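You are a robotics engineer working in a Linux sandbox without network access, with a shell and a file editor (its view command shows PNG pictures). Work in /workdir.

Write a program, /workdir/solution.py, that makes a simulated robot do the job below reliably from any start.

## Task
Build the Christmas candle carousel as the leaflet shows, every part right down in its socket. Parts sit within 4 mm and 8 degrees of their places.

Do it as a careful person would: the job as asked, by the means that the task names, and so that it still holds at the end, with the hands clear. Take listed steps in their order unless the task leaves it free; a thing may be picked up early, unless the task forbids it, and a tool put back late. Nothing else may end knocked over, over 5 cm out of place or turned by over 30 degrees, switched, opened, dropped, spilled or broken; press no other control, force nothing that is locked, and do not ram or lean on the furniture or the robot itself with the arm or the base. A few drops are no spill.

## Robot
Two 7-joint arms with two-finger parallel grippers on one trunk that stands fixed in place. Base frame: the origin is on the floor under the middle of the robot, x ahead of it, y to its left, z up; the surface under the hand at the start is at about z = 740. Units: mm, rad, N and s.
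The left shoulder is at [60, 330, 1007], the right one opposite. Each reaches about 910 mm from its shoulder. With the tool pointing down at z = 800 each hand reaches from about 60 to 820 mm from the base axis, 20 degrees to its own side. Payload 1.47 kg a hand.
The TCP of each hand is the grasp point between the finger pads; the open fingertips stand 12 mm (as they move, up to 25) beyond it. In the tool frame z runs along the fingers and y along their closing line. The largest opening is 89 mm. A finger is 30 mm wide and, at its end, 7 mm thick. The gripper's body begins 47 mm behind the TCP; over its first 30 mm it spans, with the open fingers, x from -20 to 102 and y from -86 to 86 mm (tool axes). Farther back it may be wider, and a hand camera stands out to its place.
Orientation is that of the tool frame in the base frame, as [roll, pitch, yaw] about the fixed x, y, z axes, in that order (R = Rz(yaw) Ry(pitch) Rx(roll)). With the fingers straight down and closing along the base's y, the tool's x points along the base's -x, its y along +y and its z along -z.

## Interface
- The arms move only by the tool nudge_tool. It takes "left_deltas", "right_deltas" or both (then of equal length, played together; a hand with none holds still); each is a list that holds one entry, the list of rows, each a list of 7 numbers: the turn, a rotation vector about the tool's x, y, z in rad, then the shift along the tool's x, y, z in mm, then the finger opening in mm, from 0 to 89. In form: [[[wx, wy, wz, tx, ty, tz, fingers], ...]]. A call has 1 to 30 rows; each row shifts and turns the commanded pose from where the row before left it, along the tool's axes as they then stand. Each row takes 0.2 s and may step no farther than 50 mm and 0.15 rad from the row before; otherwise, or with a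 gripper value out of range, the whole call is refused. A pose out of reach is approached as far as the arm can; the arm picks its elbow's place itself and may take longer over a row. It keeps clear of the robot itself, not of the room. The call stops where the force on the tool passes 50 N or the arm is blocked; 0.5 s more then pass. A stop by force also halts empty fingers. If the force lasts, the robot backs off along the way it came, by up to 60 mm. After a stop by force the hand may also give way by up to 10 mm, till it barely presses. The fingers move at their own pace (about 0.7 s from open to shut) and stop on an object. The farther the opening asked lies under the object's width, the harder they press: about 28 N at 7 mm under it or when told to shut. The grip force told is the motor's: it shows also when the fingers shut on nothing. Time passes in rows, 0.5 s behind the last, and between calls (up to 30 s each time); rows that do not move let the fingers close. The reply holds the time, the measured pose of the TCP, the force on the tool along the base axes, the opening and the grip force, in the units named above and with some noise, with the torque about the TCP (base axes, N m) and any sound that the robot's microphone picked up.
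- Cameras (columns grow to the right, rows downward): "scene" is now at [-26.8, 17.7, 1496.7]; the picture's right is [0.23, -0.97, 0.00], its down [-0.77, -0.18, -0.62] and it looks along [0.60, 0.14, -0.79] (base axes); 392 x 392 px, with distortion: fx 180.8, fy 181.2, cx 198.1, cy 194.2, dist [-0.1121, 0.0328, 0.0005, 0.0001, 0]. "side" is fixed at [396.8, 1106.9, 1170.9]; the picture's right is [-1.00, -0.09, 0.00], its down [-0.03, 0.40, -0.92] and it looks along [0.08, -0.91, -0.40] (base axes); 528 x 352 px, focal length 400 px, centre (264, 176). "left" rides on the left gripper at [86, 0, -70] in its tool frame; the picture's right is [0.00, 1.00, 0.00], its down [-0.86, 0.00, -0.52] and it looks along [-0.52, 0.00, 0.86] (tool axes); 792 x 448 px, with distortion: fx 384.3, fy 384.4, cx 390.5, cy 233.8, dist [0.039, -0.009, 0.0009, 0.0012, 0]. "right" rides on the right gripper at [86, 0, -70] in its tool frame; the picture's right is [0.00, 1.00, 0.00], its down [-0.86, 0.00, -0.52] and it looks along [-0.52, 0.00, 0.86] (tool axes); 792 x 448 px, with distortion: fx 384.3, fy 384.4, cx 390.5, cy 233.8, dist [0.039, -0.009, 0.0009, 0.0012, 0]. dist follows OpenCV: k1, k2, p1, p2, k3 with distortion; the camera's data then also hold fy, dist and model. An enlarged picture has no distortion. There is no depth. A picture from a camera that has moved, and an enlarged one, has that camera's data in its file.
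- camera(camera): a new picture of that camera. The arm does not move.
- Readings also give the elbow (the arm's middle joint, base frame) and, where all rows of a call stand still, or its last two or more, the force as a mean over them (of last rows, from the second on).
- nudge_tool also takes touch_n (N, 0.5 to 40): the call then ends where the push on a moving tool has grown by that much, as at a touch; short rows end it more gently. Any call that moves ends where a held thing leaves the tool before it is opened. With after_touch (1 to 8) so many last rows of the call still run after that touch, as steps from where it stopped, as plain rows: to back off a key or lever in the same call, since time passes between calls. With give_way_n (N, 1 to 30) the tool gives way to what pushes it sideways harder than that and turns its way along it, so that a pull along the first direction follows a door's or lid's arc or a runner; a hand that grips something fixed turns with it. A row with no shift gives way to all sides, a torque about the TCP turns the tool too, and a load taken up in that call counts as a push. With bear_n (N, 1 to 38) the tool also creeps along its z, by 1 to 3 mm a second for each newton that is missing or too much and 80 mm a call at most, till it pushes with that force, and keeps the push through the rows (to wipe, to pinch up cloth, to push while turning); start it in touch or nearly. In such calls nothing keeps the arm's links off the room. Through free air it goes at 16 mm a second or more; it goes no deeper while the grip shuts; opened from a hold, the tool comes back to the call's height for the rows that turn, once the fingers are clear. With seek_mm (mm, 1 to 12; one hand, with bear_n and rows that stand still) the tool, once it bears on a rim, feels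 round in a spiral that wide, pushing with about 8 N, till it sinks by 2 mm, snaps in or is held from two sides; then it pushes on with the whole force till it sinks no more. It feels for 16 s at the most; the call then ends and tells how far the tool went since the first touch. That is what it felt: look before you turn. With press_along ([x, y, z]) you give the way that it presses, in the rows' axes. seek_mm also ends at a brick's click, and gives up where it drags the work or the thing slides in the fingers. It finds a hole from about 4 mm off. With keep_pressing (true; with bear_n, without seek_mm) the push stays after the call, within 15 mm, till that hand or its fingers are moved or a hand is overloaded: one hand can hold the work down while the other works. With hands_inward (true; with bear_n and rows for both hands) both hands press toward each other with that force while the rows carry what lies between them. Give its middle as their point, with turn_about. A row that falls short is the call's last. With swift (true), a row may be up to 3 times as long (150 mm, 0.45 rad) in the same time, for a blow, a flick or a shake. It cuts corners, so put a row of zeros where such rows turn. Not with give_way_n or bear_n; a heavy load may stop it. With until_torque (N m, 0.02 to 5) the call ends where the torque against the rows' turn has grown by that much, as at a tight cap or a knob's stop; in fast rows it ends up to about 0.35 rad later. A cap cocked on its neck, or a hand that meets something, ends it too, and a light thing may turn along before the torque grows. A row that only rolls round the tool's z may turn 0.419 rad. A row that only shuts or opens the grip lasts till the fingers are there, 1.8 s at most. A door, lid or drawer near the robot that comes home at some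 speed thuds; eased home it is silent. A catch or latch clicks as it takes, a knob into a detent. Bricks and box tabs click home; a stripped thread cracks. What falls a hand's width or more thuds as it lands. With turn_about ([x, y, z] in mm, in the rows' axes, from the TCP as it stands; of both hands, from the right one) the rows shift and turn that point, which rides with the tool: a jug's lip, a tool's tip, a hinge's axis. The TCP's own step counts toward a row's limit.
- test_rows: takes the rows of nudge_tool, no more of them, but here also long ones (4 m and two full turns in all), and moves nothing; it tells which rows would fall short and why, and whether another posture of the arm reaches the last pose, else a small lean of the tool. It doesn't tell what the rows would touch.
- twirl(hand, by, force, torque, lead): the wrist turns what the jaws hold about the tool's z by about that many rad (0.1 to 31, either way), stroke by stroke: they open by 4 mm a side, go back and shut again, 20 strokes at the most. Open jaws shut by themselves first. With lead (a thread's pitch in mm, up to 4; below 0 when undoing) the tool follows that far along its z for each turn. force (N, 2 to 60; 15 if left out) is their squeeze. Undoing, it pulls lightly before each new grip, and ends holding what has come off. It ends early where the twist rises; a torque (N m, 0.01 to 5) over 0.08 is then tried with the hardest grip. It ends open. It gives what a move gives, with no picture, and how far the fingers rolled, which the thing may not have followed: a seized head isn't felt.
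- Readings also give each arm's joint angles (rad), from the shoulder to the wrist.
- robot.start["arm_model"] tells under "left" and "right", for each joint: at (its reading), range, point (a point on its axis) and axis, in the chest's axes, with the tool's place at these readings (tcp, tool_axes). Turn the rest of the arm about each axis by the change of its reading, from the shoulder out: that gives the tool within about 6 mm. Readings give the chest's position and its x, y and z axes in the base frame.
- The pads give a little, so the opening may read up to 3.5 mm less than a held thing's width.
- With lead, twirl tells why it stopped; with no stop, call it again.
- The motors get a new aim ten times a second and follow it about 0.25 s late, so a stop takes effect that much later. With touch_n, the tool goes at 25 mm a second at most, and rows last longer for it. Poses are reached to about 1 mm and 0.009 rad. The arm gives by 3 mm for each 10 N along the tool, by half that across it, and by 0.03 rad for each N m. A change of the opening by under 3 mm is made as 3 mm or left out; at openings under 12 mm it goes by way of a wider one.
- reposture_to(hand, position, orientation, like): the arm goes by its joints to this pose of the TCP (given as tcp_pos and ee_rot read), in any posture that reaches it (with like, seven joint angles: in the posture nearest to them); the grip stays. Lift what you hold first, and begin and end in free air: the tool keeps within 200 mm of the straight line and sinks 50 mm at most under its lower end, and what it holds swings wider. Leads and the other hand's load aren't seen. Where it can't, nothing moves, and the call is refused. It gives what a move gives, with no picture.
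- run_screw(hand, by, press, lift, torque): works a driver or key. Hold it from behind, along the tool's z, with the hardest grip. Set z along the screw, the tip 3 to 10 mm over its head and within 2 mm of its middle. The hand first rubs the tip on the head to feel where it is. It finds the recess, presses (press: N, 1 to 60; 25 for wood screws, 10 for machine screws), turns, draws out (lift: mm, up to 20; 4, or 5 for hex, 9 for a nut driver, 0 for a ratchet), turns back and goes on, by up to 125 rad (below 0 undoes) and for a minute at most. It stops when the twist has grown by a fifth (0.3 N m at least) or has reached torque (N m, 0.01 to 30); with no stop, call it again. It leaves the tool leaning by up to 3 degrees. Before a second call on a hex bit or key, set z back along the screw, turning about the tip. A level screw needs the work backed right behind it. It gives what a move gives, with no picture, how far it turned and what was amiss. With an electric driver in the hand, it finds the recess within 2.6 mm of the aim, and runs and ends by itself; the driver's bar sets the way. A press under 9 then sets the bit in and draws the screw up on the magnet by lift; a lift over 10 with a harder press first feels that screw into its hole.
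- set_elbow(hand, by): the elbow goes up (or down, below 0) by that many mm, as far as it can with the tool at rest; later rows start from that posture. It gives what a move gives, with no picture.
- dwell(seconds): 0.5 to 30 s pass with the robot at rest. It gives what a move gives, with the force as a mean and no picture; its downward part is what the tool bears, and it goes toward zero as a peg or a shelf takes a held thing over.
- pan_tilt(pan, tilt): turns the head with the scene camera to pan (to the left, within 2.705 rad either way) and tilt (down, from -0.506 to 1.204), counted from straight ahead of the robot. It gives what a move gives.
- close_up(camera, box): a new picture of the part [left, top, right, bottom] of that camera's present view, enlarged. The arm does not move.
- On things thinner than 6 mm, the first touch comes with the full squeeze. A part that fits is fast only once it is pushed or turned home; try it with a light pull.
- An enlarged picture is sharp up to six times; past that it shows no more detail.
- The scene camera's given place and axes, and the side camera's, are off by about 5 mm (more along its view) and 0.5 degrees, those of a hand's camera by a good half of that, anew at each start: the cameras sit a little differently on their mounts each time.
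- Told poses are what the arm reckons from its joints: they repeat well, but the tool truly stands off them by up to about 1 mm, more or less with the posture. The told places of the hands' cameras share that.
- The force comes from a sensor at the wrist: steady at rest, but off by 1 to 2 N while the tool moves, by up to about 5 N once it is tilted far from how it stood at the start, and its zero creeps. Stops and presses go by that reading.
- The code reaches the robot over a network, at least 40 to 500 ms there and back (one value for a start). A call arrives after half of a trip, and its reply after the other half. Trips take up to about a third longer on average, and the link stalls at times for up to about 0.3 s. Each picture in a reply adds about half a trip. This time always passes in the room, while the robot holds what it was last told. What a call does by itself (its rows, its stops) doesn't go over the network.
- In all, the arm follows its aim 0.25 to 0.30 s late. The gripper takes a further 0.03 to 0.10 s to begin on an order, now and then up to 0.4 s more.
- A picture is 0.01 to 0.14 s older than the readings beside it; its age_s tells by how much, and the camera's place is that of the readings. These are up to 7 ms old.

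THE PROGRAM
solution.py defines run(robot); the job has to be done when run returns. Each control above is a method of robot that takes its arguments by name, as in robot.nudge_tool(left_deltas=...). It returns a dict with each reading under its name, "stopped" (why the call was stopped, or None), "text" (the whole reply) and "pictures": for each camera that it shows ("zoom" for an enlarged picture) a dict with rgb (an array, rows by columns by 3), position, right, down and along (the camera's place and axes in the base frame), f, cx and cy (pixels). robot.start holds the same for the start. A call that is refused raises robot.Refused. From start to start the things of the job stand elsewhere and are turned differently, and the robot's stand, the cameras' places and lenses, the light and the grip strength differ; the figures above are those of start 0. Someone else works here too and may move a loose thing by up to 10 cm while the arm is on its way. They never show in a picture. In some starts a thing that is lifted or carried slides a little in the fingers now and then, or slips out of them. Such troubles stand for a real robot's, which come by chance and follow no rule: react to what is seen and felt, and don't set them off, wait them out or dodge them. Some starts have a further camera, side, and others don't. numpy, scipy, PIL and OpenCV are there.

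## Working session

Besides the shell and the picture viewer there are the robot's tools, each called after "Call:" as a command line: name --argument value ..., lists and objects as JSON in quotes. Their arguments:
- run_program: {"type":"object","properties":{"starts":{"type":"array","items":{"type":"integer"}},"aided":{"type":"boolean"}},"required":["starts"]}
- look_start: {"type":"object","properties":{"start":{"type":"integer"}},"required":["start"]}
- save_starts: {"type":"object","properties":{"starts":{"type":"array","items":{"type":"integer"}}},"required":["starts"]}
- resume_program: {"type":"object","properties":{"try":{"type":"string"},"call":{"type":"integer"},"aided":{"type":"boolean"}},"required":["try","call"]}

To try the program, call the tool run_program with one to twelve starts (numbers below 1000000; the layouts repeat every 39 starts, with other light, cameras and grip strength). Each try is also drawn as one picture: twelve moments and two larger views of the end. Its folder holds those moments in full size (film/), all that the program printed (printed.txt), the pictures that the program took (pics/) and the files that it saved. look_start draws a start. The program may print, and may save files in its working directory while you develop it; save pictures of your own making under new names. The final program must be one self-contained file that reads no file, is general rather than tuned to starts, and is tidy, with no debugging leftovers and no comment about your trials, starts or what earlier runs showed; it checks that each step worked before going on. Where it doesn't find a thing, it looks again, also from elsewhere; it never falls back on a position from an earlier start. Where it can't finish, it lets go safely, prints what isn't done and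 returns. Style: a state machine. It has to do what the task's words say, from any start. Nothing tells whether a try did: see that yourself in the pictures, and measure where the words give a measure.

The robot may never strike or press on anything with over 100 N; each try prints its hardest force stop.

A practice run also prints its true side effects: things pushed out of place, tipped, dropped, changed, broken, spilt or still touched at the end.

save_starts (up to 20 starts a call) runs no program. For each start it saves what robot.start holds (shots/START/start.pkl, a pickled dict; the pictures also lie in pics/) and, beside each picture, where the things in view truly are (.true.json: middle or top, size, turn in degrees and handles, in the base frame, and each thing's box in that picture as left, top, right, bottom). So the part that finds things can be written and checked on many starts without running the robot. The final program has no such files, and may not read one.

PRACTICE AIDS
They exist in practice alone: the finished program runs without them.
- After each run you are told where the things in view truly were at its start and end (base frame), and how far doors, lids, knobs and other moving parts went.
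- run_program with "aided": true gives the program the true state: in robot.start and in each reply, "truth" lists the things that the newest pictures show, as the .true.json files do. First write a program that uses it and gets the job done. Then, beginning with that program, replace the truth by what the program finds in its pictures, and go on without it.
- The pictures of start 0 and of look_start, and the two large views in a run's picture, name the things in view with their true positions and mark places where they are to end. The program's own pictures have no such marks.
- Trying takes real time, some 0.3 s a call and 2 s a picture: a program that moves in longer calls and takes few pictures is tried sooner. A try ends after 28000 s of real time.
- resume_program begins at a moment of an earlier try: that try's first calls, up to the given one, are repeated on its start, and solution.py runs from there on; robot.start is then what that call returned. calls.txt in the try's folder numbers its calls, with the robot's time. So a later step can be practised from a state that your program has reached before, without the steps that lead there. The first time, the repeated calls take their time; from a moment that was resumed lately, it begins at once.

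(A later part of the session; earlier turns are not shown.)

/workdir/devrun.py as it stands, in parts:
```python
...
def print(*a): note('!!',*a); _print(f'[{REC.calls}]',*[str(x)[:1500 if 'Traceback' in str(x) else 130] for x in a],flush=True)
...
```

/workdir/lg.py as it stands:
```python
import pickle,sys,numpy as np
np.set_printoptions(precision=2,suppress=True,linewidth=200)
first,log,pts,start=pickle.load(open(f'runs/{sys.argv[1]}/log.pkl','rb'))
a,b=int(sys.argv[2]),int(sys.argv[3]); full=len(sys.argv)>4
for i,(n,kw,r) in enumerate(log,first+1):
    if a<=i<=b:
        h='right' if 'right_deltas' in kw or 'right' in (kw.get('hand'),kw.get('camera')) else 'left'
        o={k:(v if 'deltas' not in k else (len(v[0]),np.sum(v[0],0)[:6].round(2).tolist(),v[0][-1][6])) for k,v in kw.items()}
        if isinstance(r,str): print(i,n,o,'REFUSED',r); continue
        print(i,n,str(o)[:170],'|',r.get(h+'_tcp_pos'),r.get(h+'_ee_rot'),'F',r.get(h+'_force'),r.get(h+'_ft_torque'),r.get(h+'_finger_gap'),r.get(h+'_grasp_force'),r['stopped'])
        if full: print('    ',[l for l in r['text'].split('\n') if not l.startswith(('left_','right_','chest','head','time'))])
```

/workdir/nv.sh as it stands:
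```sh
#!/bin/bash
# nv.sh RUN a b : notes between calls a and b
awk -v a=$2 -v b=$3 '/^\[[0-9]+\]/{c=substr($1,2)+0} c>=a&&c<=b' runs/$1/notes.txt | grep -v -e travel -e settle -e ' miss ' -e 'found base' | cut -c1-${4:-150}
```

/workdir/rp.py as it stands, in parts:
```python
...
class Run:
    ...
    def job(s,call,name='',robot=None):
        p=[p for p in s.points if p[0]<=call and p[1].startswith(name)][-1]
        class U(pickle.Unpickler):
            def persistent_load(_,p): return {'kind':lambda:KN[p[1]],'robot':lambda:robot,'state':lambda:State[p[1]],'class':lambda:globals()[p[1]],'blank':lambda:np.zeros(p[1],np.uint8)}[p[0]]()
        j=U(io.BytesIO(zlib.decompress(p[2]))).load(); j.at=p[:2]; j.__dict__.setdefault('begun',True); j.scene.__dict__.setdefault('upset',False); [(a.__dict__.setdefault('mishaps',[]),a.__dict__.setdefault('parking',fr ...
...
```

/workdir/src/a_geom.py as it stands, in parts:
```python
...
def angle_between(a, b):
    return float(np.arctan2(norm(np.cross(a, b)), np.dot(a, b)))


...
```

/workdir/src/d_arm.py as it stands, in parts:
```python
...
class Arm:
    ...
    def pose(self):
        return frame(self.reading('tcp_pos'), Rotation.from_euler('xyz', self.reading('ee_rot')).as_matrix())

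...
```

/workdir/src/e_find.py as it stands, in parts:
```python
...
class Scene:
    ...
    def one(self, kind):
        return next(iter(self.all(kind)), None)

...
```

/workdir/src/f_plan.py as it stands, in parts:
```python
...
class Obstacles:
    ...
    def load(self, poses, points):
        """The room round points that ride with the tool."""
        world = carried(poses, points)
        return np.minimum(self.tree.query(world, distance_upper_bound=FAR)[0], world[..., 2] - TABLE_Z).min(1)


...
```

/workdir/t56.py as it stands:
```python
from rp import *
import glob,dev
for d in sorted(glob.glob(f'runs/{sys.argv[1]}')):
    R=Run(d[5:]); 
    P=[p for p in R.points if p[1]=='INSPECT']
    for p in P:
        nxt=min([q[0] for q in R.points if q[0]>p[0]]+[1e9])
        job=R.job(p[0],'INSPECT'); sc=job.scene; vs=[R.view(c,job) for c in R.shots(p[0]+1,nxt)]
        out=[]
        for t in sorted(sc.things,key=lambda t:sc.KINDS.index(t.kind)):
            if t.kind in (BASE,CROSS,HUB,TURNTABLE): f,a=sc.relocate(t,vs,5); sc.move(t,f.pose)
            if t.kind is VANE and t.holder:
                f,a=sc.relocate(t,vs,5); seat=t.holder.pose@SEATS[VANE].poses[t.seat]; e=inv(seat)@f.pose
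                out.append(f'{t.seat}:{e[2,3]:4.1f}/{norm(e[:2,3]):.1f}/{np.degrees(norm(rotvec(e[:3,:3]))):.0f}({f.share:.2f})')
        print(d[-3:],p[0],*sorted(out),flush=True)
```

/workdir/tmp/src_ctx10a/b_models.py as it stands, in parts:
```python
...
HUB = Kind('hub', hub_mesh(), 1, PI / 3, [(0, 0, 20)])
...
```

```bash
cd /workdir && python - <<'E'
import pickle
_,log,pts,_=pickle.load(open('/workdir/runs/044_start151/log.pkl','rb'))
for i,e in enumerate(log,1):
    if isinstance(e[2],dict) and e[2].get('stopped') and 'as much as' not in e[2]['stopped']: print(i,e[0],{k:v for k,v in e[1].items() if 'deltas' not in k},e[2]['stopped'][:400], [p[:2] for p in pts if p[0]<i][-1])
E
awk '/^\[/{c=$1} /plan vane|seated vane|!!|review vane|review hub|INSPECT|   in |press/{if(substr(c,2)+0>400)print c,$0}' runs/044_start145/notes.txt | cut -c1-140; grep scene runs/044_start145/notes.txt | tail -1 | sed -E 's/^   scene.*(hub at [^;]*;)/\1/' | cut -c1-300; python t56.py 044_start145
```

```text
635 nudge_tool {} stopped in row 1 (right hand): the force on the tool passed its limit at 50 N (the readings are from after the stop); the commanded pose is now the measured one (620, 'PICK')
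[401]    in 0 [ 0.83 -0.46 -0.33] [ 0.  -0.4  0.5] stopped in row 16
[409]    plan vane at [689, -152, 763] right CARRY 7.9 lean 10 cost 3.5
[429]    in 0 [-0.38 -0.3  -0.04] [-0.2 -0.3  0.9] stopped in row 17
[434]    seated vane 2 [-0.06 -0.18  0.27] [ 0.2  2.  -0.1]
[437]    plan vane at [482, -282, 746] right CARRY 7.9 lean -20 cost 4.1
[451]    in 0 [ 0.26 -0.45 -1.78] [-0.2  0.1  0.4] stopped in row 17
[457]    seated vane 5 [ 0.04 -0.32  0.26] [0.5 1.7 0.4]
[460]    plan vane at [759, -165, 747] right SET_DOWN 12.7 lean 10 cost 6.3
[486]    plan vane at [443, -90, 747] left CARRY 7.9 lean 0 cost 3.2
[507]    in 0 [-0.62 -1.24 -0.41] [ 0.6 -0.5  0.2] stopped in row 16
[512]    seated vane 0 [0.1  0.24 0.17] [-0.4  1.9  0.1]
[515]    plan vane at [630, -10, 746] right SET_DOWN 14.0 lean -10 cost 6.2
[541]    plan vane at [454, 8, 746] left CARRY 7.9 lean 0 cost 3.4
[562]    in 0 [-0.18  0.51 -1.11] [ 0.1 -0.4  0.6] stopped in row 16
[574]    seated vane 3 [-0.02  0.11  0.21] [0.1 1.9 0. ]
[577]    plan vane at [775, 25, 746] right SET_DOWN 7.9 lean -20 cost 5.5
[601]    plan vane at [456, 10, 746] left CARRY 7.9 lean 0 cost 3.7
[621]    in 0 [-0.54 -0.83 -1.14] [ 0.1 -0.5  0.5] stopped in row 16
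[626]    seated vane 1 [-0.02  0.06  0.63] [0.3 2.2 0.1]
[629]    plan vane at [588, -245, 746] right SET_DOWN 7.9 lean -10 cost 6.0
[656]    plan vane at [457, 7, 747] left CARRY 7.9 lean 0 cost 4.1
[678]    in 0 [ 1.38 -0.47 -1.21] [ 0.2 -0.2  0.2] stopped in row 16
[688]    seated vane 4 [0.04 0.04 0.37] [-0.1  2.1  0.1]
[691] [691] INSPECT t=1067 real=1544
[720] !! The carousel is built.
hub at [591, 170, 940]*; vane at [530, 137, 950]*; vane at [592, 240, 948]*; vane at [652, 204, 951]*; vane at [590, 101, 953]*; vane at [531, 206, 947]*; vane at [651, 135, 954]*; tree at [618, 154, 819]*; tree at [593, 200, 819]*; tree at [564, 156, 819]*;
145 691 0: 0.6/0.3/2(0.82) 1: 0.1/0.4/3(0.92) 2: 1.0/0.3/3(0.93) 3: 0.2/0.4/2(0.90) 4: 0.4/0.1/2(0.92) 5: 0.5/0.3/2(0.91)
```

```bash
cd /workdir && ./nv.sh 044_start151 620 640 160; python lg.py 044_start151 629 640 | cut -c1-230; python - <<'E'
from rp import *
R=Run('044_start145'); j=R.job(2000,'REPORT'); h=j.scene.one(HUB); print('145 hub axis',h.pose[:3,2].round(3),np.degrees(angle_between(h.pose[:3,2],Z)).round(1))
import glob
for d in sorted(glob.glob('runs/04[234]_*')):
    j=Run(d[5:]).job(2000,'REPORT'); print(d[-3:],np.degrees(angle_between(j.scene.one(HUB).pose[:3,2],Z)).round(1),end='; ')
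E
```

```text
[620] CHOOSE t=1107 real=1545
[620] PICK t=1107 real=1564
   plan vane at [431, 3, 746] right SET_DOWN 14.0 lean -10 cost 6.8
   posture [-0.18  0.    0.19  0.   -0.02 -0.    0.02]
   felt 6 0.34 [0.73 0.  ]
   found vane at [431, 3, 746] [-0.39  0.18  0.47] [ 0.5 -0.1  0.1] z 753.4 0.77 0.91 666
   down [-0.48  0.23 -1.1 ] [-0.1 -0.2  0.7] None
   grip 12.4 14.0 0.0 [-0.4 -0.4  0.2]
   lifted 8.1 [-0.2 -0.1  0.4] 0.4
[637] SET_DOWN t=1155 real=1599
   felt 20 0.14 [0.44 0.  ]
   down [-0.26  0.08  0.37] [-0.2  0.1  1.1] stopped in row 8 
629 nudge_tool {'right_deltas': (2, [0.0, 0.0, 0.0, -50.0, 0.0, -0.03], 22.0046230195996)} | [442.5, -5.8, 823.2] [3.133, -0.002, 2.407] F [-0.3, -0.2, 0.4] [0.03, -0.06, -0.02] 22.0 0.0 None
630 close_up {'camera': 'right', 'box': [0, 0, 792, 448]} | None None F None None None None None
631 nudge_tool {'right_deltas': (6, [-0.0, 0.0, 0.0, 50.45, -0.61, 5.96], 22.0046230195996)} | [404.9, 27.9, 816.9] [3.135, -0.002, 2.405] F [0.2, 0.3, 0.5] [-0.04, 0.0, -0.02] 22.0 0.0 None
632 nudge_tool {'right_deltas': (2, [-0.01, 0.0, -0.0, -0.02, -0.1, -0.16], 22.0046230195996)} | [404.8, 27.9, 817.7] [3.121, -0.004, 2.405] F [-0.3, -0.4, 0.6] [0.05, -0.06, -0.02] 22.0 0.2 None
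633 nudge_tool {'right_deltas': (8, [0.0, 0.0, 0.0, -0.16, -0.09, 39.41], 22.0046230195996), 'touch_n': 6} | [404.8, 28.5, 777.2] [3.123, -0.004, 2.405] F [-0.1, -0.2, 0.7] [0.03, -0.03, -0.02] 22.0 0.0 None
634 nudge_tool {'right_deltas': (4, [0.0, 0.0, 0.0, 0.0, 0.0, 0.0], 22.0046230195996)} | [404.9, 28.6, 777.6] [3.121, -0.004, 2.405] F [0.1, -0.2, 0.7] [0.02, -0.01, -0.02] 22.0 0.1 None
635 nudge_tool {'right_deltas': (3, [0.0, 0.0, 0.0, 0.0, 0.0, 0.0], 0.0)} | [404.4, 27.8, 777.1] [3.123, 0.002, 2.405] F [-0.4, -0.4, 0.2] [0.05, -0.09, -0.01] 12.4 0.0 stopped in row 1 (right hand): the force on the tool passed i
636 nudge_tool {'right_deltas': (6, [0.0, 0.0, 0.0, 0.19, 0.1, -45.0], 0.0)} | [404.3, 28.2, 822.9] [3.126, -0.003, 2.405] F [-0.2, -0.1, 0.4] [0.01, -0.05, -0.02] 8.1 21.6 None
637 close_up {'camera': 'right', 'box': [0, 0, 792, 448]} | None None F None None None None None
638 reposture_to {'hand': 'right', 'position': [362.637044380167, -15.206641363272183, 822.9074375717485], 'like': [0.8034571567789869, 0.11611427924117391, 0.0008560565622650095, 2.36672 | [362.6, -15.4, 823.1] [3.126, -0.003, 2.
639 reposture_to {'hand': 'right', 'position': [420.8642707985644, -100.81925356584975, 824.3320527142598], 'like': [0.5680623563904887, 0.10127178471462482, -0.00012491029569152494, 2.37 | [421.4, -101.1, 824.3] [3.133, 0.005, -0
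640 nudge_tool {'right_deltas': (19, [-0.0, 0.0, -0.0, 0.0, 0.0, -0.0], 0.0), 'touch_n': 10} | [421.3, -100.9, 824.3] [3.133, 0.005, -0.002] F [-0.2, 0.1, 0.3] [-0.01, -0.06, -0.02] 8.1 21.8 None
145 hub axis [-0.03  0.04  1.  ] 2.8
117 1.0; 118 0.9; 119 0.1; 120 0.9; 121 1.2; 122 0.4; 123 0.4; 124 0.6; 125 0.8; 126 1.1; 127 1.1; 128 0.4; 129 0.7; 130 0.7; 131 0.7; 132 0.7; 133 1.5; 134 1.2; 135 0.4; 136 0.5; 137 1.0; 138 0.6; 139 0.2; 140 0.9; 141 0.9; 142 1.6; 143 1.7; 144 0.6; 145 2.8; 146 0.4; 147 1.2; 148 0.5; 149 1.2; 150 0.9; 151 0.1; 152 0.6; 
```

```bash
cd /workdir && wc -l src/* && cat src/h_job.py
```

```text
   181 src/a_geom.py
   162 src/b_models.py
   243 src/c_fit.py
   231 src/d_arm.py
   513 src/e_find.py
   538 src/f_plan.py
   295 src/g_work.py
   368 src/h_job.py
  2531 total


# ---------------------------------------------------------------- the job

class State(enum.Enum):
    START = enum.auto()
    SURVEY = enum.auto()
    CHOOSE = enum.auto()
    PICK = enum.auto()
    CARRY = enum.auto()
    INSERT = enum.auto()
    SET_DOWN = enum.auto()
    FLIP = enum.auto()
    SLIDE = enum.auto()
    RELEASE = enum.auto()
    RECOVER = enum.auto()
    INSPECT = enum.auto()
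    GIVE_UP = enum.auto()
    LET_GO = enum.auto()
    REPORT = enum.auto()
    DONE = enum.auto()


def hover_height(kind):
    """How far over its seat a part is brought before it is lined up; the cross has the shaft to clear."""
    return 80.0 if kind is CROSS else SEATS[kind].depth + 25.0


class Job:
    """The state machine: each state is a method that returns the next state."""

    PATIENCE = 12
    GOOD_ENOUGH = 7.0

    def __init__(self, robot):
        readings = dict(robot.start)
        self.arms = [Arm(robot, side, readings) for side in PARKING]
        self.arms[0].other, self.arms[1].other = self.arms[::-1]
        self.scene = Scene()
        self.plan = None
        self.errand = None
        self.seat = None
        self.begun = False
        self.built = 0
        self.setbacks = 0
        self.carries = 0

    def step(self, state):
        try:
            return getattr(self, state.name.lower())()
        except Exception as trouble:
            isinstance(trouble, (Trouble, self.arms[0].robot.Refused)) or print(traceback.format_exc())  # DBG
            print(f'{state.name}: {trouble}')
            return self.after(trouble, state)

    def after(self, trouble, state):
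        """The state that follows a step that has failed."""
        self.setbacks += 1
        self.scene.upset = True
        if isinstance(trouble, Slip):
            self.scene.forget(trouble.thing)
        carrying = state in (State.CARRY, State.SET_DOWN, State.FLIP)
        if carrying or state in (State.PICK, State.INSERT):
            self.plan.arm.mishaps.append((self.plan.pick if state is State.PICK else self.plan.place).tool)
        ending = {State.GIVE_UP: State.LET_GO, State.LET_GO: State.REPORT, State.REPORT: State.DONE}
        if state in ending:
            return ending[state]
        if self.setbacks >= self.PATIENCE:
            return State.GIVE_UP
        if isinstance(trouble, NoWay) and (carrying or state is State.PICK):
            return state if carrying else State.CHOOSE
        return State.RECOVER

    def start(self):
        for arm in self.arms:
            glide(arm, shifted(arm.pose, Z * max(0, 1080 - arm.pose[2, 3])))
        for arm in self.arms:
            park(self.scene, arm)
        return State.SURVEY

    def look_again(self):
        scene = self.scene
        views = look_over_table(scene, self.arms, max(0, self.setbacks - 1))
        if len(views) < 4:
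            raise Trouble('the table cannot be looked over')
        if scene.table is None:
            calibrate(scene, views)
        scene.review(views, *[arm.held for arm in self.arms])
        scene.search(views)
        note('   scene', *[f'{t}{"*" if t.holder else ""};' for t in scene.things])  # DBG

    def survey(self):
        self.look_again()
        lacking = [kind.name for kind in self.scene.missing() if kind is BASE or kind in SEATS]
        if BASE.name in lacking or lacking and self.setbacks < 2:
            raise Trouble(f'not found: {", ".join(lacking)}')
        if any(arm.held for arm in self.arms):
            return State.CARRY if self.errand is State.CARRY and self.carries < 2 else State.SET_DOWN
        return State.CHOOSE

    def goals(self, kind):
        """The poses to which a part of this kind may go next, and the number of each one's seat."""
        seats = self.scene.free_seats(kind)
        if not seats:
            raise Trouble(f'there is no seat for a {kind.name}')
        if kind is not VANE:
            shoulders = np.array([arm.kinematics.shoulder for arm in self.arms])
            k = max(seats, key=lambda k: np.linalg.norm(seats[k][:3, 3] - shoulders, axis=1).min())
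            seats = {k: seats[k]}
        return list(zip(*[(pose, k) for k, seat in seats.items() for pose in equivalents(kind, seat)]))

    def next_stage(self, thing):
        """The grips, goal poses and approach height for what is to be done with a part next, and the state for it."""
        if thing.pin_up:
            return flipping_grips(), on_blade_poses(self.scene, self.arms, thing), LIFT, State.FLIP
        return fitting_grips(thing.kind), self.goals(thing.kind)[0], hover_height(thing.kind), State.CARRY

    def transfers(self, kind):
        """The moves that would bring the next step on, each with the state that follows the pick."""
        scene, arms = self.scene, self.arms
        base = scene.one(BASE)
        if not self.begun:
            for pose in better_base_poses(scene, arms)[:1]:
                yield plan_transfer(scene, arms, base, grips_of(BASE), equivalents(BASE, pose), LIFT), State.SET_DOWN
        stages = [(thing, *self.next_stage(thing)) for thing in scene.loose(kind)]
        for thing, grips, goals, rise, errand in stages:
            if goals:
                yield plan_transfer(scene, arms, thing, grips, goals, rise), errand
        for thing, grips, goals, rise, _ in stages:
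            for rest in relay_rests(thing):
                poses, costs = plan_relay(scene, arms, thing, rest, grips, goals, rise)
                if poses:
                    yield plan_transfer(scene, arms, thing, carrying_grips(thing), poses, LIFT, costs), State.SET_DOWN

    def choose(self):
        wanting = self.scene.wanting()
        built = sum(kind.count - wanting.get(kind, 0) for kind in SEATS)
        if built > self.built:
            self.built, self.setbacks = built, 0
            for arm in self.arms:
                arm.mishaps = []
        if not wanting:
            return State.INSPECT
        kind, options = next(iter(wanting)), []
        for plan, errand in self.transfers(kind):
            if plan:
                options.append((plan, errand))
                if plan.cost < self.GOOD_ENOUGH:
                    break
        lying = [thing for thing in self.scene.loose(kind) if thing.pose[2, 2] < 0.95 and not options]
        options += [(plan, State.SLIDE) for plan in (plan_slide(self.scene, self.arms, t) for t in lying) if plan]
        if not options:
            raise Trouble(f'no hand can take a {kind.name} to its seat')
        self.plan, self.errand = min(options, key=lambda option: option[0].cost)
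        return State.PICK

    def pick(self):
        scene, plan = self.scene, self.plan
        arm, thing, grip = plan.arm, plan.thing, plan.grip
        note('   plan', thing, arm.side, self.errand.name, round(grip.width, 1), 'lean', round(np.degrees(np.arctan2(grip.pose[2, 0], -grip.pose[2, 2]))), 'cost', round(plan.cost, 1))  # DBG
        if thing.kind.period == 0:
            thing.pose = plan.pick.part
        travel(scene, arm, plan.pick.hover, plan.pick.posture, grip.opening)
        views = look_closely(scene, arm, thing)
        find_again(scene, thing, views, 8)
        check_surroundings(scene, views[0], thing)
        if misfit(thing.kind, thing.pose, plan.pick.part)[1] > 0.5:
            self.setbacks += 1
            return State.CHOOSE
        tool = nearest_fit(thing.kind, thing.pose, plan.pick.part) @ grip.pose
        up = upward(tool)
        arm.settle(shifted(tool, up * (LIFT - 6)), tolerance=0.5)
        stopped = arm.shift(up * (up @ (tool - arm.pose)[:3, 3]), step=5, touch_n=6)
        note('   down', (arm.pose - tool)[:3, 3].round(2), arm.force, stopped)  # DBG
        if stopped and arm.off(tool)[0] > 2.5:
            raise Trouble(f'the fingers met something over the {thing}')
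        if self.errand is State.SLIDE:
            return State.SLIDE
        rack, empty = scene.rack_of(thing), arm.weight()
        arm.grip(max(0.0, grip.then.width - 8), still=3)
        note('   grip', arm.gap, round(grip.width, 1), arm.reading('grasp_force'), arm.force)  # DBG
        if not grip.then.width - 4 < arm.gap < grip.width + 2.5:
            raise Trouble(f'the fingers did not shut on the {thing}')
        error = inv(arm.pose) @ tool
        centred = frame(error[:3, 3] * [1, 0, 1], rot(Y * rotvec(error[:3, :3])))
        rolled = inv(grip.then.pose) @ grip.pose if arm.gap < grip.then.width + 2.5 else np.eye(4)
        arm.held, arm.hold, arm.width = thing, centred @ rolled @ inv(tool) @ thing.pose, min(arm.gap, grip.then.width)
        self.seat = scene.half_in(thing)
        if self.seat is not None and self.setbacks < 4:
            self.errand = State.CARRY
            arm.shift(-(SEATS[thing.kind].depth + 5) * thing.pose[:3, 2], step=1.2, touch_n=9)
            return State.RELEASE
        lifted = shifted(arm.aim, up * LIFT)
        if rack:
            draw_from_rack(arm, rack, empty)
        glide(arm, lifted, step=8)
        note('   lifted', arm.gap, arm.force, round(-empty - arm.force[2], 1))  # DBG
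        if grip.then is grip:
            measure_hold(scene, arm)
        else:  # DBG
            arm.photo()  # DBG
        self.begun, self.carries = True, 0
        return self.errand

    def present_grip(self):
        planned = self.plan.grip.then
        return Grip(inv(self.plan.arm.hold), planned.width, planned.opening, 0)

    def place_for(self, poses, rise):
        """The best way to bring the held part to one of these poses as it sits in the fingers, or None."""
        obstacles = Obstacles(self.scene, self.plan.arm, self.plan.thing)
        found = stances(obstacles, poses, self.present_grip(), rise, margin=0.6) if poses else []
        return next(iter(found), None)

    def carry(self):
        arm = self.plan.arm
        self.carries += 1
        goals, numbers = self.goals(arm.held.kind)
        place = self.place_for(goals, hover_height(arm.held.kind))
        if place is None:
            self.setbacks += 1
            return State.SET_DOWN
        self.plan.place, self.seat = place, numbers[place.index]
        travel(self.scene, arm, place.hover, place.posture)
        return State.INSERT

    def insert(self):
        scene, arm = self.scene, self.plan.arm
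        thing, seats = arm.held, SEATS[arm.held.kind]
        holder = scene.one(seats.holder)
        measure_hold(scene, arm)
        view = arm.photo()
        find_again(scene, holder, [view], 8)
        check_surroundings(scene, view, thing, holder)
        if thing.kind is CROSS:
            thread_cross(scene, arm)
        enter(scene, arm, holder, seats.poses[self.seat], seats.depth)
        return State.RELEASE

    def resting_poses(self):
        """Lists of poses in which the held part may be left on the table, the most useful first."""
        plan, kind = self.plan, self.plan.thing.kind
        if self.errand is State.SET_DOWN:
            yield [nearest_fit(kind, plan.place.part, plan.place.tool @ plan.arm.hold)]
        for rest in [rest for rest, _ in kind.rests] + [kind.resting(plan.thing.pose[:3, :3])]:
            for spin in equivalents(kind, rest) if kind.period == 0 and rest[2, 2] < 0.9 else [rest]:
                yield table_poses(self.scene, self.arms, plan.thing, spin)

    def set_down(self):
        scene, plan = self.scene, self.plan
        arm, thing = plan.arm, plan.thing
        place = next(filter(None, (self.place_for(poses, LIFT) for poses in self.resting_poses())), None)
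        if place is None:
            raise Trouble(f'there is no place to set the {thing.kind.name} down')
        self.errand, plan.place = State.SET_DOWN, place
        travel(scene, arm, place.hover, place.posture)
        glide(arm, shifted(place.tool, 10 * Z))
        arm.move(shifted(place.tool, -5 * Z), step=2, touch_n=3)
        note('   down', (arm.pose - place.tool)[:3, 3].round(2), arm.force, arm.readings['stopped'])  # DBG
        return State.RELEASE

    def flip(self):
        """Stands a vane on its blade and draws it down, so that it swings between the pads until it lies pin down."""
        scene, plan, arm = self.scene, self.plan, self.plan.arm
        place = plan_flip(scene, self.arms, arm, self.present_grip())
        if place is None:
            self.setbacks += 1
            return State.SET_DOWN
        plan.place = place
        travel(scene, arm, place.hover, place.posture)
        arm.photo()  # DBG
        track, lying = swing_down(place)
        arm.move(*track, step=6, turn=0.05, touch_n=14)
        note('   swung', arm.gap, arm.force, arm.off(track[-1]), arm.readings['stopped'])  # DBG
        arm.photo()  # DBG
        plan.thing.pose = lying
        return State.RELEASE

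    def slide(self):
        """Pinches a part that cannot be gripped soundly as it lies, and draws it to a better place."""
        plan, arm = self.plan, self.plan.arm
        self.setbacks += 1
        arm.mishaps.append(plan.pick.tool)
        arm.photo()  # DBG
        arm.grip(0, still=3)
        arm.photo()  # DBG
        note('   pinched', arm.gap, arm.force, plan.grip.opening)  # DBG
        if arm.gap < 1:
            raise Trouble(f'the fingers did not shut on the {plan.thing}')
        raised = shifted(arm.aim, 3 * Z)
        arm.move(raised, shifted(raised, (plan.place.tool - plan.pick.tool)[:3, 3]), step=6, touch_n=8)
        note('   slid', arm.gap, arm.force, arm.readings['stopped'])  # DBG
        arm.photo()  # DBG
        plan.thing.pose = arm.pose @ inv(plan.grip.then.pose)
        return State.RELEASE

    def release(self):
        scene, plan = self.scene, self.plan
        arm, thing, built_in = plan.arm, plan.thing, self.errand is State.CARRY
        arm.held = None
        arm.grip(plan.grip.opening)
        rise = max(hover_height(thing.kind), 35) if built_in else LIFT
        glide(arm, shifted(arm.aim, rise * upward(arm.aim)), step=10)
        if not built_in:
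            find_again(scene, thing, look_closely(scene, arm, thing), 12)
            return State.CHOOSE
        view = arm.photo()
        thing.holder = scene.one(SEATS[thing.kind].holder)
        thing.pose = nearest_fit(thing.kind, thing.holder.pose @ SEATS[thing.kind].poses[self.seat], thing.pose)
        find_again(scene, thing.holder, [view], 6)
        find_again(scene, thing, [view], 6)
        scene.assign(thing, 1.25 if thing.kind is HUB else 1)
        seat = scene.one(SEATS[thing.kind].holder).pose @ SEATS[thing.kind].poses[self.seat]  # DBG
        error = inv(nearest_fit(thing.kind, seat, thing.pose)) @ thing.pose  # DBG
        note('   seated', thing.kind.name, thing.seat, error[:3, 3].round(2), np.degrees(rotvec(error[:3, :3])).round(1))  # DBG
        if thing.seat is None:
            raise Trouble(f'the {thing} does not sit right')
        return State.CHOOSE

    def recover(self):
        """Frees the hand that was at work, keeping a part that it holds, before everything is looked at anew."""
        for arm in self.arms:
            if arm.pose[2, 3] < 1040:
                arm.aim = arm.pose
                if not arm.held:
                    arm.grip(max(arm.gap, self.plan.grip.opening if self.plan else 0))
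                arm.shift(LIFT * upward(arm.aim), step=8, touch_n=10)
        return State.SURVEY

    def inspect(self):
        self.look_again()
        if self.scene.wanting():
            self.setbacks += 1
            return State.CHOOSE if self.setbacks < self.PATIENCE and self.scene.one(BASE) else State.GIVE_UP
        for arm in self.arms:
            park(self.scene, arm)
        return State.REPORT

    def give_up(self):
        """Takes a part that is still held to a free place on the table."""
        if any(arm.held for arm in self.arms):
            self.errand = None
            self.set_down()
        return State.LET_GO

    def let_go(self):
        """Lowers a held part until it touches, opens the fingers and takes both hands away."""
        for arm in self.arms:
            if arm.held:
                thing, arm.held, arm.aim = arm.held, None, arm.pose
                arm.shift(Z * min(0, TABLE_Z - thing.points()[:, 2].min()), step=5, touch_n=3)
                arm.grip(self.plan.grip.opening)
        self.recover()
        for arm in self.arms:
            park(self.scene, arm)
        return State.REPORT

    def report(self):
        wanting = ', '.join(f'{count} x {kind.name}' for kind, count in self.scene.wanting().items())
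        print(f'Not done, still to be built in: {wanting}' if wanting else 'The carousel is built.')
        return State.DONE


def run(robot):
    job, state = Job(robot), State.START
    while state is not State.DONE:
        checkpoint(job, state)  # DBG
        state = job.step(state)
```

```bash
cd /workdir && cat src/d_arm.py && cat build.py
```

```text
# ---------------------------------------------------------------- the arms

PARKING = {'left': (330, 420, 1130), 'right': (330, -420, 1130)}


class Trouble(Exception):
    """A step did not go as planned."""


class NoWay(Trouble):
    """A hand cannot be taken safely to a pose."""


class Slip(Trouble):
    """A part has dropped out of a hand."""

    def __init__(self, thing, side):
        super().__init__(f'the {thing.kind.name} has slipped from the {side} hand')
        self.thing = thing


class Kinematics:
    """Forward and inverse kinematics of one arm, for many poses at once."""

    def __init__(self, model, chest):
        self.at = np.array(model['at'])
        self.limits = np.array(model['range'])
        self.points = apply(chest, model['point'])
        self.axes = unit(np.array(model['axis']) @ chest[:3, :3].T)
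        self.tool = chest @ frame(model['tcp'], Rotation.from_matrix(np.transpose(model['tool_axes'])).as_matrix())
        self.shoulder = self.points[1]

    def forward(self, q):
        """Tool rotation and position, and each joint's point and axis."""
        R, p = np.tile(np.eye(3), (len(q), 1, 1)), np.zeros((len(q), 3))
        points, axes = [], []
        for k, (point, axis) in enumerate(zip(self.points, self.axes)):
            points.append(R @ point + p)
            axes.append(R @ axis)
            K = np.cross(np.eye(3), axis)
            a = (q[:, k] - self.at[k])[:, None, None]
            R = R @ (np.eye(3) + np.sin(a) * K + (1 - np.cos(a)) * (K @ K))
            p = points[-1] - R @ point
        return R @ self.tool[:3, :3], R @ self.tool[:3, 3] + p, np.stack(points, 1), np.stack(axes, 1)

    def poses(self, q):
        R, p, _, _ = self.forward(q)
        out = np.tile(np.eye(4), (len(q), 1, 1))
        out[:, :3, :3], out[:, :3, 3] = R, p
        return out

    def strain(self, q):
        """How awkward each posture is: near a joint's limit, stretched, or with the wrist straight."""
        spare = np.minimum(q - self.limits[:, 0], self.limits[:, 1] - q)
        return (np.sum(np.maximum(0, 1 - spare / 0.5) ** 2, 1) + 4 * np.maximum(0, 1.2 - q[:, 3]) ** 2
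                + 6 * np.maximum(0, 0.35 - np.abs(q[:, 5])) + q ** 2 @ [0, 0, 0.5, 0, 0.1, 0, 0.03])

    def seed(self, poses):
        """An elbow-up posture near each pose."""
        z = poses[:, :3, 2]
        out = poses[:, :3, 3] - 247 * z - self.shoulder
        azimuth = np.arctan2(out[:, 1], out[:, 0])
        q = np.tile([0, 0.4, 0, 1.6, 0, 1.2, 0], (len(poses), 1))
        q[:, 0] = azimuth * self.axes[0, 2]
        q[:, 5] -= 0.7 * (z[:, 0] * np.cos(azimuth) + z[:, 1] * np.sin(azimuth))
        R, _, _, axes = self.forward(q)
        x, wanted = R[:, :, 0], poses[:, :3, 0]
        q[:, 6] = np.arctan2(np.sum(np.cross(x, wanted) * axes[:, 6], 1), np.sum(x * wanted, 1))
        return q

    def solve(self, poses, start=None, rounds=22):
        """Joint angles for the poses, and for each whether it is reached with room to spare."""
        poses = np.asarray(poses)
        q = self.seed(poses) if start is None else np.array(start, float)
        low, high = self.limits[:, 0] + 0.1, self.limits[:, 1] - 0.1
        low[3] = 0.56
        for k in range(rounds + 1):
            R, p, points, axes = self.forward(q)
            miss = np.c_[(poses[:, :3, 3] - p) / 300, rotvec(poses[:, :3, :3] @ R.transpose(0, 2, 1))]
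            if k == rounds:
                break
            J = np.concatenate([np.cross(axes, p[:, None] - points) / 300, axes], 2).transpose(0, 2, 1)
            J[np.abs(q[:, 6]) >= high[6], :, 6] = 0  # at the wrist's limit the elbow swivels instead
            back = J.transpose(0, 2, 1) @ np.linalg.inv(J @ J.transpose(0, 2, 1) + 0.001 * np.eye(6))
            ease = -q * [0, 0, 0.5, 0, 0.1, 0, 0] * (k < rounds - 5)
            step = ease + (back @ (miss - (J @ ease[..., None])[..., 0])[..., None])[..., 0]
            q = np.clip(q + step / np.maximum(1, np.abs(step).max(1, keepdims=True) / 0.4), low, high)
        return q, np.linalg.norm(miss, axis=1) < 0.004


class Arm:
    """One arm with its gripper and camera."""

    def __init__(self, robot, side, readings):
        self.robot, self.side, self.readings = robot, side, readings
        start = robot.start
        chest = frame(start['chest position'], np.transpose(start['chest axes']))
        self.kinematics = Kinematics(start['arm_model'][side], chest)
        self.lens = start['pictures'][side]
        axes = Rotation.from_matrix(np.transpose([self.lens[name] for name in ('right', 'down', 'along')]))
        self.camera = Camera(inv(self.pose) @ frame(self.lens['position'], axes.as_matrix()))
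        self.aim = self.pose
        self.opening = float(self.reading('finger_gap'))
        self.other = None
        self.parking = frame(PARKING[side], tool_axes(0))
        self.parked = self.kinematics.solve([self.parking])[0][0]
        self.held, self.hold, self.width = None, None, 0.0
        self.mishaps = []

    def reading(self, name):
        return self.readings[f'{self.side}_{name}']

    @property
    def pose(self):
        return frame(self.reading('tcp_pos'), Rotation.from_euler('xyz', self.reading('ee_rot')).as_matrix())

    @property
    def joints(self):
        return np.array(self.reading('joint angles'))

    @property
    def force(self):
        return np.array(self.reading('force'))

    @property
    def gap(self):
        return self.reading('finger_gap')

    @property
    def mount(self):
        return self.camera.mount @ self.camera.correction

    def take(self, reply):
        self.readings.update(reply)
        if self.held:
            self.held.pose = self.pose @ self.hold
            if self.gap < self.width - 3.5:
                lost, self.held, self.aim = self.held, None, self.pose
                raise Slip(lost, self.side)
        return reply['stopped']

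    def off(self, pose):
        """How far the tool stands from a pose, in mm and rad."""
        error = inv(self.pose) @ pose
        return norm(error[:3, 3]), norm(rotvec(error[:3, :3]))

    def move(self, *poses, step=40.0, turn=0.12, opening=None, still=0, **options):
        """Goes through the poses on straight lines. Returns why it was stopped, or None."""
        if opening is not None:
            self.opening = float(np.clip(opening, 0, 89))
        rows = []
        for pose in poses:
            way = pose[:3, 3] - self.aim[:3, 3]
            twist = rotvec(self.aim[:3, :3].T @ pose[:3, :3])
            n = max(1, int(np.ceil(max(norm(way) / step, norm(twist) / turn))))
            for k in range(n):
                R = self.aim[:3, :3] @ rot(twist * k / n)
                rows.append([*(twist / n), *(R.T @ way / n), self.opening])
            self.aim = pose
        rows += [[0, 0, 0, 0, 0, 0, self.opening]] * still
        stopped = None
        while rows and not stopped:
            chunk, rows = np.array(rows[:30], float).tolist(), rows[30:]
            stopped = self.take(self.robot.nudge_tool(**{self.side + '_deltas': [chunk]}, **options))
        distance, angle = self.off(self.aim)
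        if stopped or distance > 3 or angle > 0.025:
            self.aim = frame(self.pose[:3, 3], (self.pose if angle > 0.025 else self.aim)[:3, :3])
        return stopped

    def shift(self, by, **options):
        return self.move(shifted(self.aim, by), **options)

    def grip(self, opening, still=2):
        return self.move(opening=opening, still=still)

    def settle(self, pose, point=(0, 0, 0), tolerance=0.3):
        """Brings a point of the tool frame closely to where it lies at this pose.

        The joints move in steps of up to a millimetre, so the tool comes down with slightly
        different tilts until one of them lands near enough.
        """
        goal, nominal, free = apply(pose, point), self.aim, self.force
        for attempt in range(14):
            here, askew = apply(self.pose, point), self.off(pose)[1] > 0.011
            miss = goal - here
            if norm(miss[:2]) < tolerance * (1 + 0.06 * attempt) and abs(miss[2]) < 1 and not askew:
                break
            nominal = turned(nominal, askew * rotvec(pose[:3, :3] @ self.pose[:3, :3].T), here)
            nominal = shifted(nominal, miss * (1 if norm(miss) > 1.2 else 0.4))
            aim = turned(nominal, 0.0025 * heading(2.4 * attempt), goal)
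            stopped = self.move(shifted(aim, 3 * Z), aim, step=12)
            if stopped or norm(self.force - free) > 7:
                raise Trouble(f'the {self.side} hand has met something')
        note('   settle', attempt, miss.round(2), round(self.off(pose)[1], 4))  # DBG

    def seek(self, direction):
        """Presses in a direction and feels round for a hole."""
        return self.move(still=3, bear_n=10, seek_mm=4, press_along=(direction @ self.aim[:3, :3]).tolist())

    def reposture(self, pose, joints):
        """Goes to a pose by the joints, so that the elbow ends where it is meant to."""
        stopped = self.take(self.robot.reposture_to(
            hand=self.side, position=pose[:3, 3].tolist(), like=[float(a) for a in joints],
            orientation=Rotation.from_matrix(pose[:3, :3]).as_euler('xyz').tolist()))
        self.aim = pose if self.off(pose)[0] < 2.5 else self.pose
        return stopped

    def weight(self):
        self.move(still=4)
        return -self.reading('mean force')[2]

    def photo(self, points=None, border=12, load=()):
        """A picture from the hand camera, enlarged on these points; the load's bodies only hide things in it."""
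        height, width = self.lens['rgb'].shape[:2]
        low, high = np.zeros(2), np.array([width, height], float)
        if points is not None:
            seen = apply(inv(self.pose @ self.mount), points)
            uv = self.lens['f'] * seen[:, :2] / np.maximum(seen[:, 2:], 20) + [self.lens['cx'], self.lens['cy']]
            a, b = np.clip(uv.min(0) - border, low, high), np.clip(uv.max(0) + border, low, high)
            half = high / 2 * max(((b - a) / high).max(), 0.18)
            middle = np.clip((a + b) / 2, half, high - half)
            low, high = middle - half, middle + half
        picture = self.robot.close_up(camera=self.side, box=[int(round(c)) for c in (*low, *high)])['pictures']['zoom']
        return View(picture, self.camera, self.pose, self.gap, load)


def tool_axes(azimuth, lean=0.0, roll=0.0):
    """Fingers down with the camera toward the azimuth, then leaning so that they point that way."""
    return rot(Z * azimuth) @ rot(-Y * lean) @ rot(X * roll) @ np.diag([1.0, -1.0, -1.0])
"""build.py final | dev [RUNDIR CALL[:STATE]] [-x extra.py] [-s 'stop expr']"""
import glob,sys,pickle,base64
a=sys.argv[1:]
def opt(k):
    if k in a: i=a.index(k); v=a[i+1]; del a[i:i+2]; return v
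extra,stop=opt('-x'),opt('-s')
s=''.join(open(f).read() for f in sorted(glob.glob('src/*.py')))
if a[0]=='final': s=''.join(l for l in s.splitlines(True) if not l.rstrip().endswith('# DBG'))
else:
    s+='\n\n'+open('devrun.py').read()
    for r,c in zip(a[1::2],a[2::2]):
        first,log,pts,_=pickle.load(open(f'runs/{r}/log.pkl','rb')); c,_,n=c.partition(':')
        p=[p for p in pts if p[0]==int(c) and p[1].startswith(n)][0]
        t=[e[2]['time_s'] for e in log[:p[0]-first] if not isinstance(e[2],str) and 'time_s' in e[2]][-1]
        s+=f'\nRESUMES[{t}]={(p[0],p[1],base64.b64encode(p[2]).decode())!r}\n'; print('resume',p[:2],t)
    if stop: s+=f'\nSTOP=lambda job,state: {stop}\n'
    if extra: s+='\n'+open(extra).read()
open('solution.py','w').write(s); compile(s,'solution.py','exec'); print(len(s.splitlines()),'lines')
```

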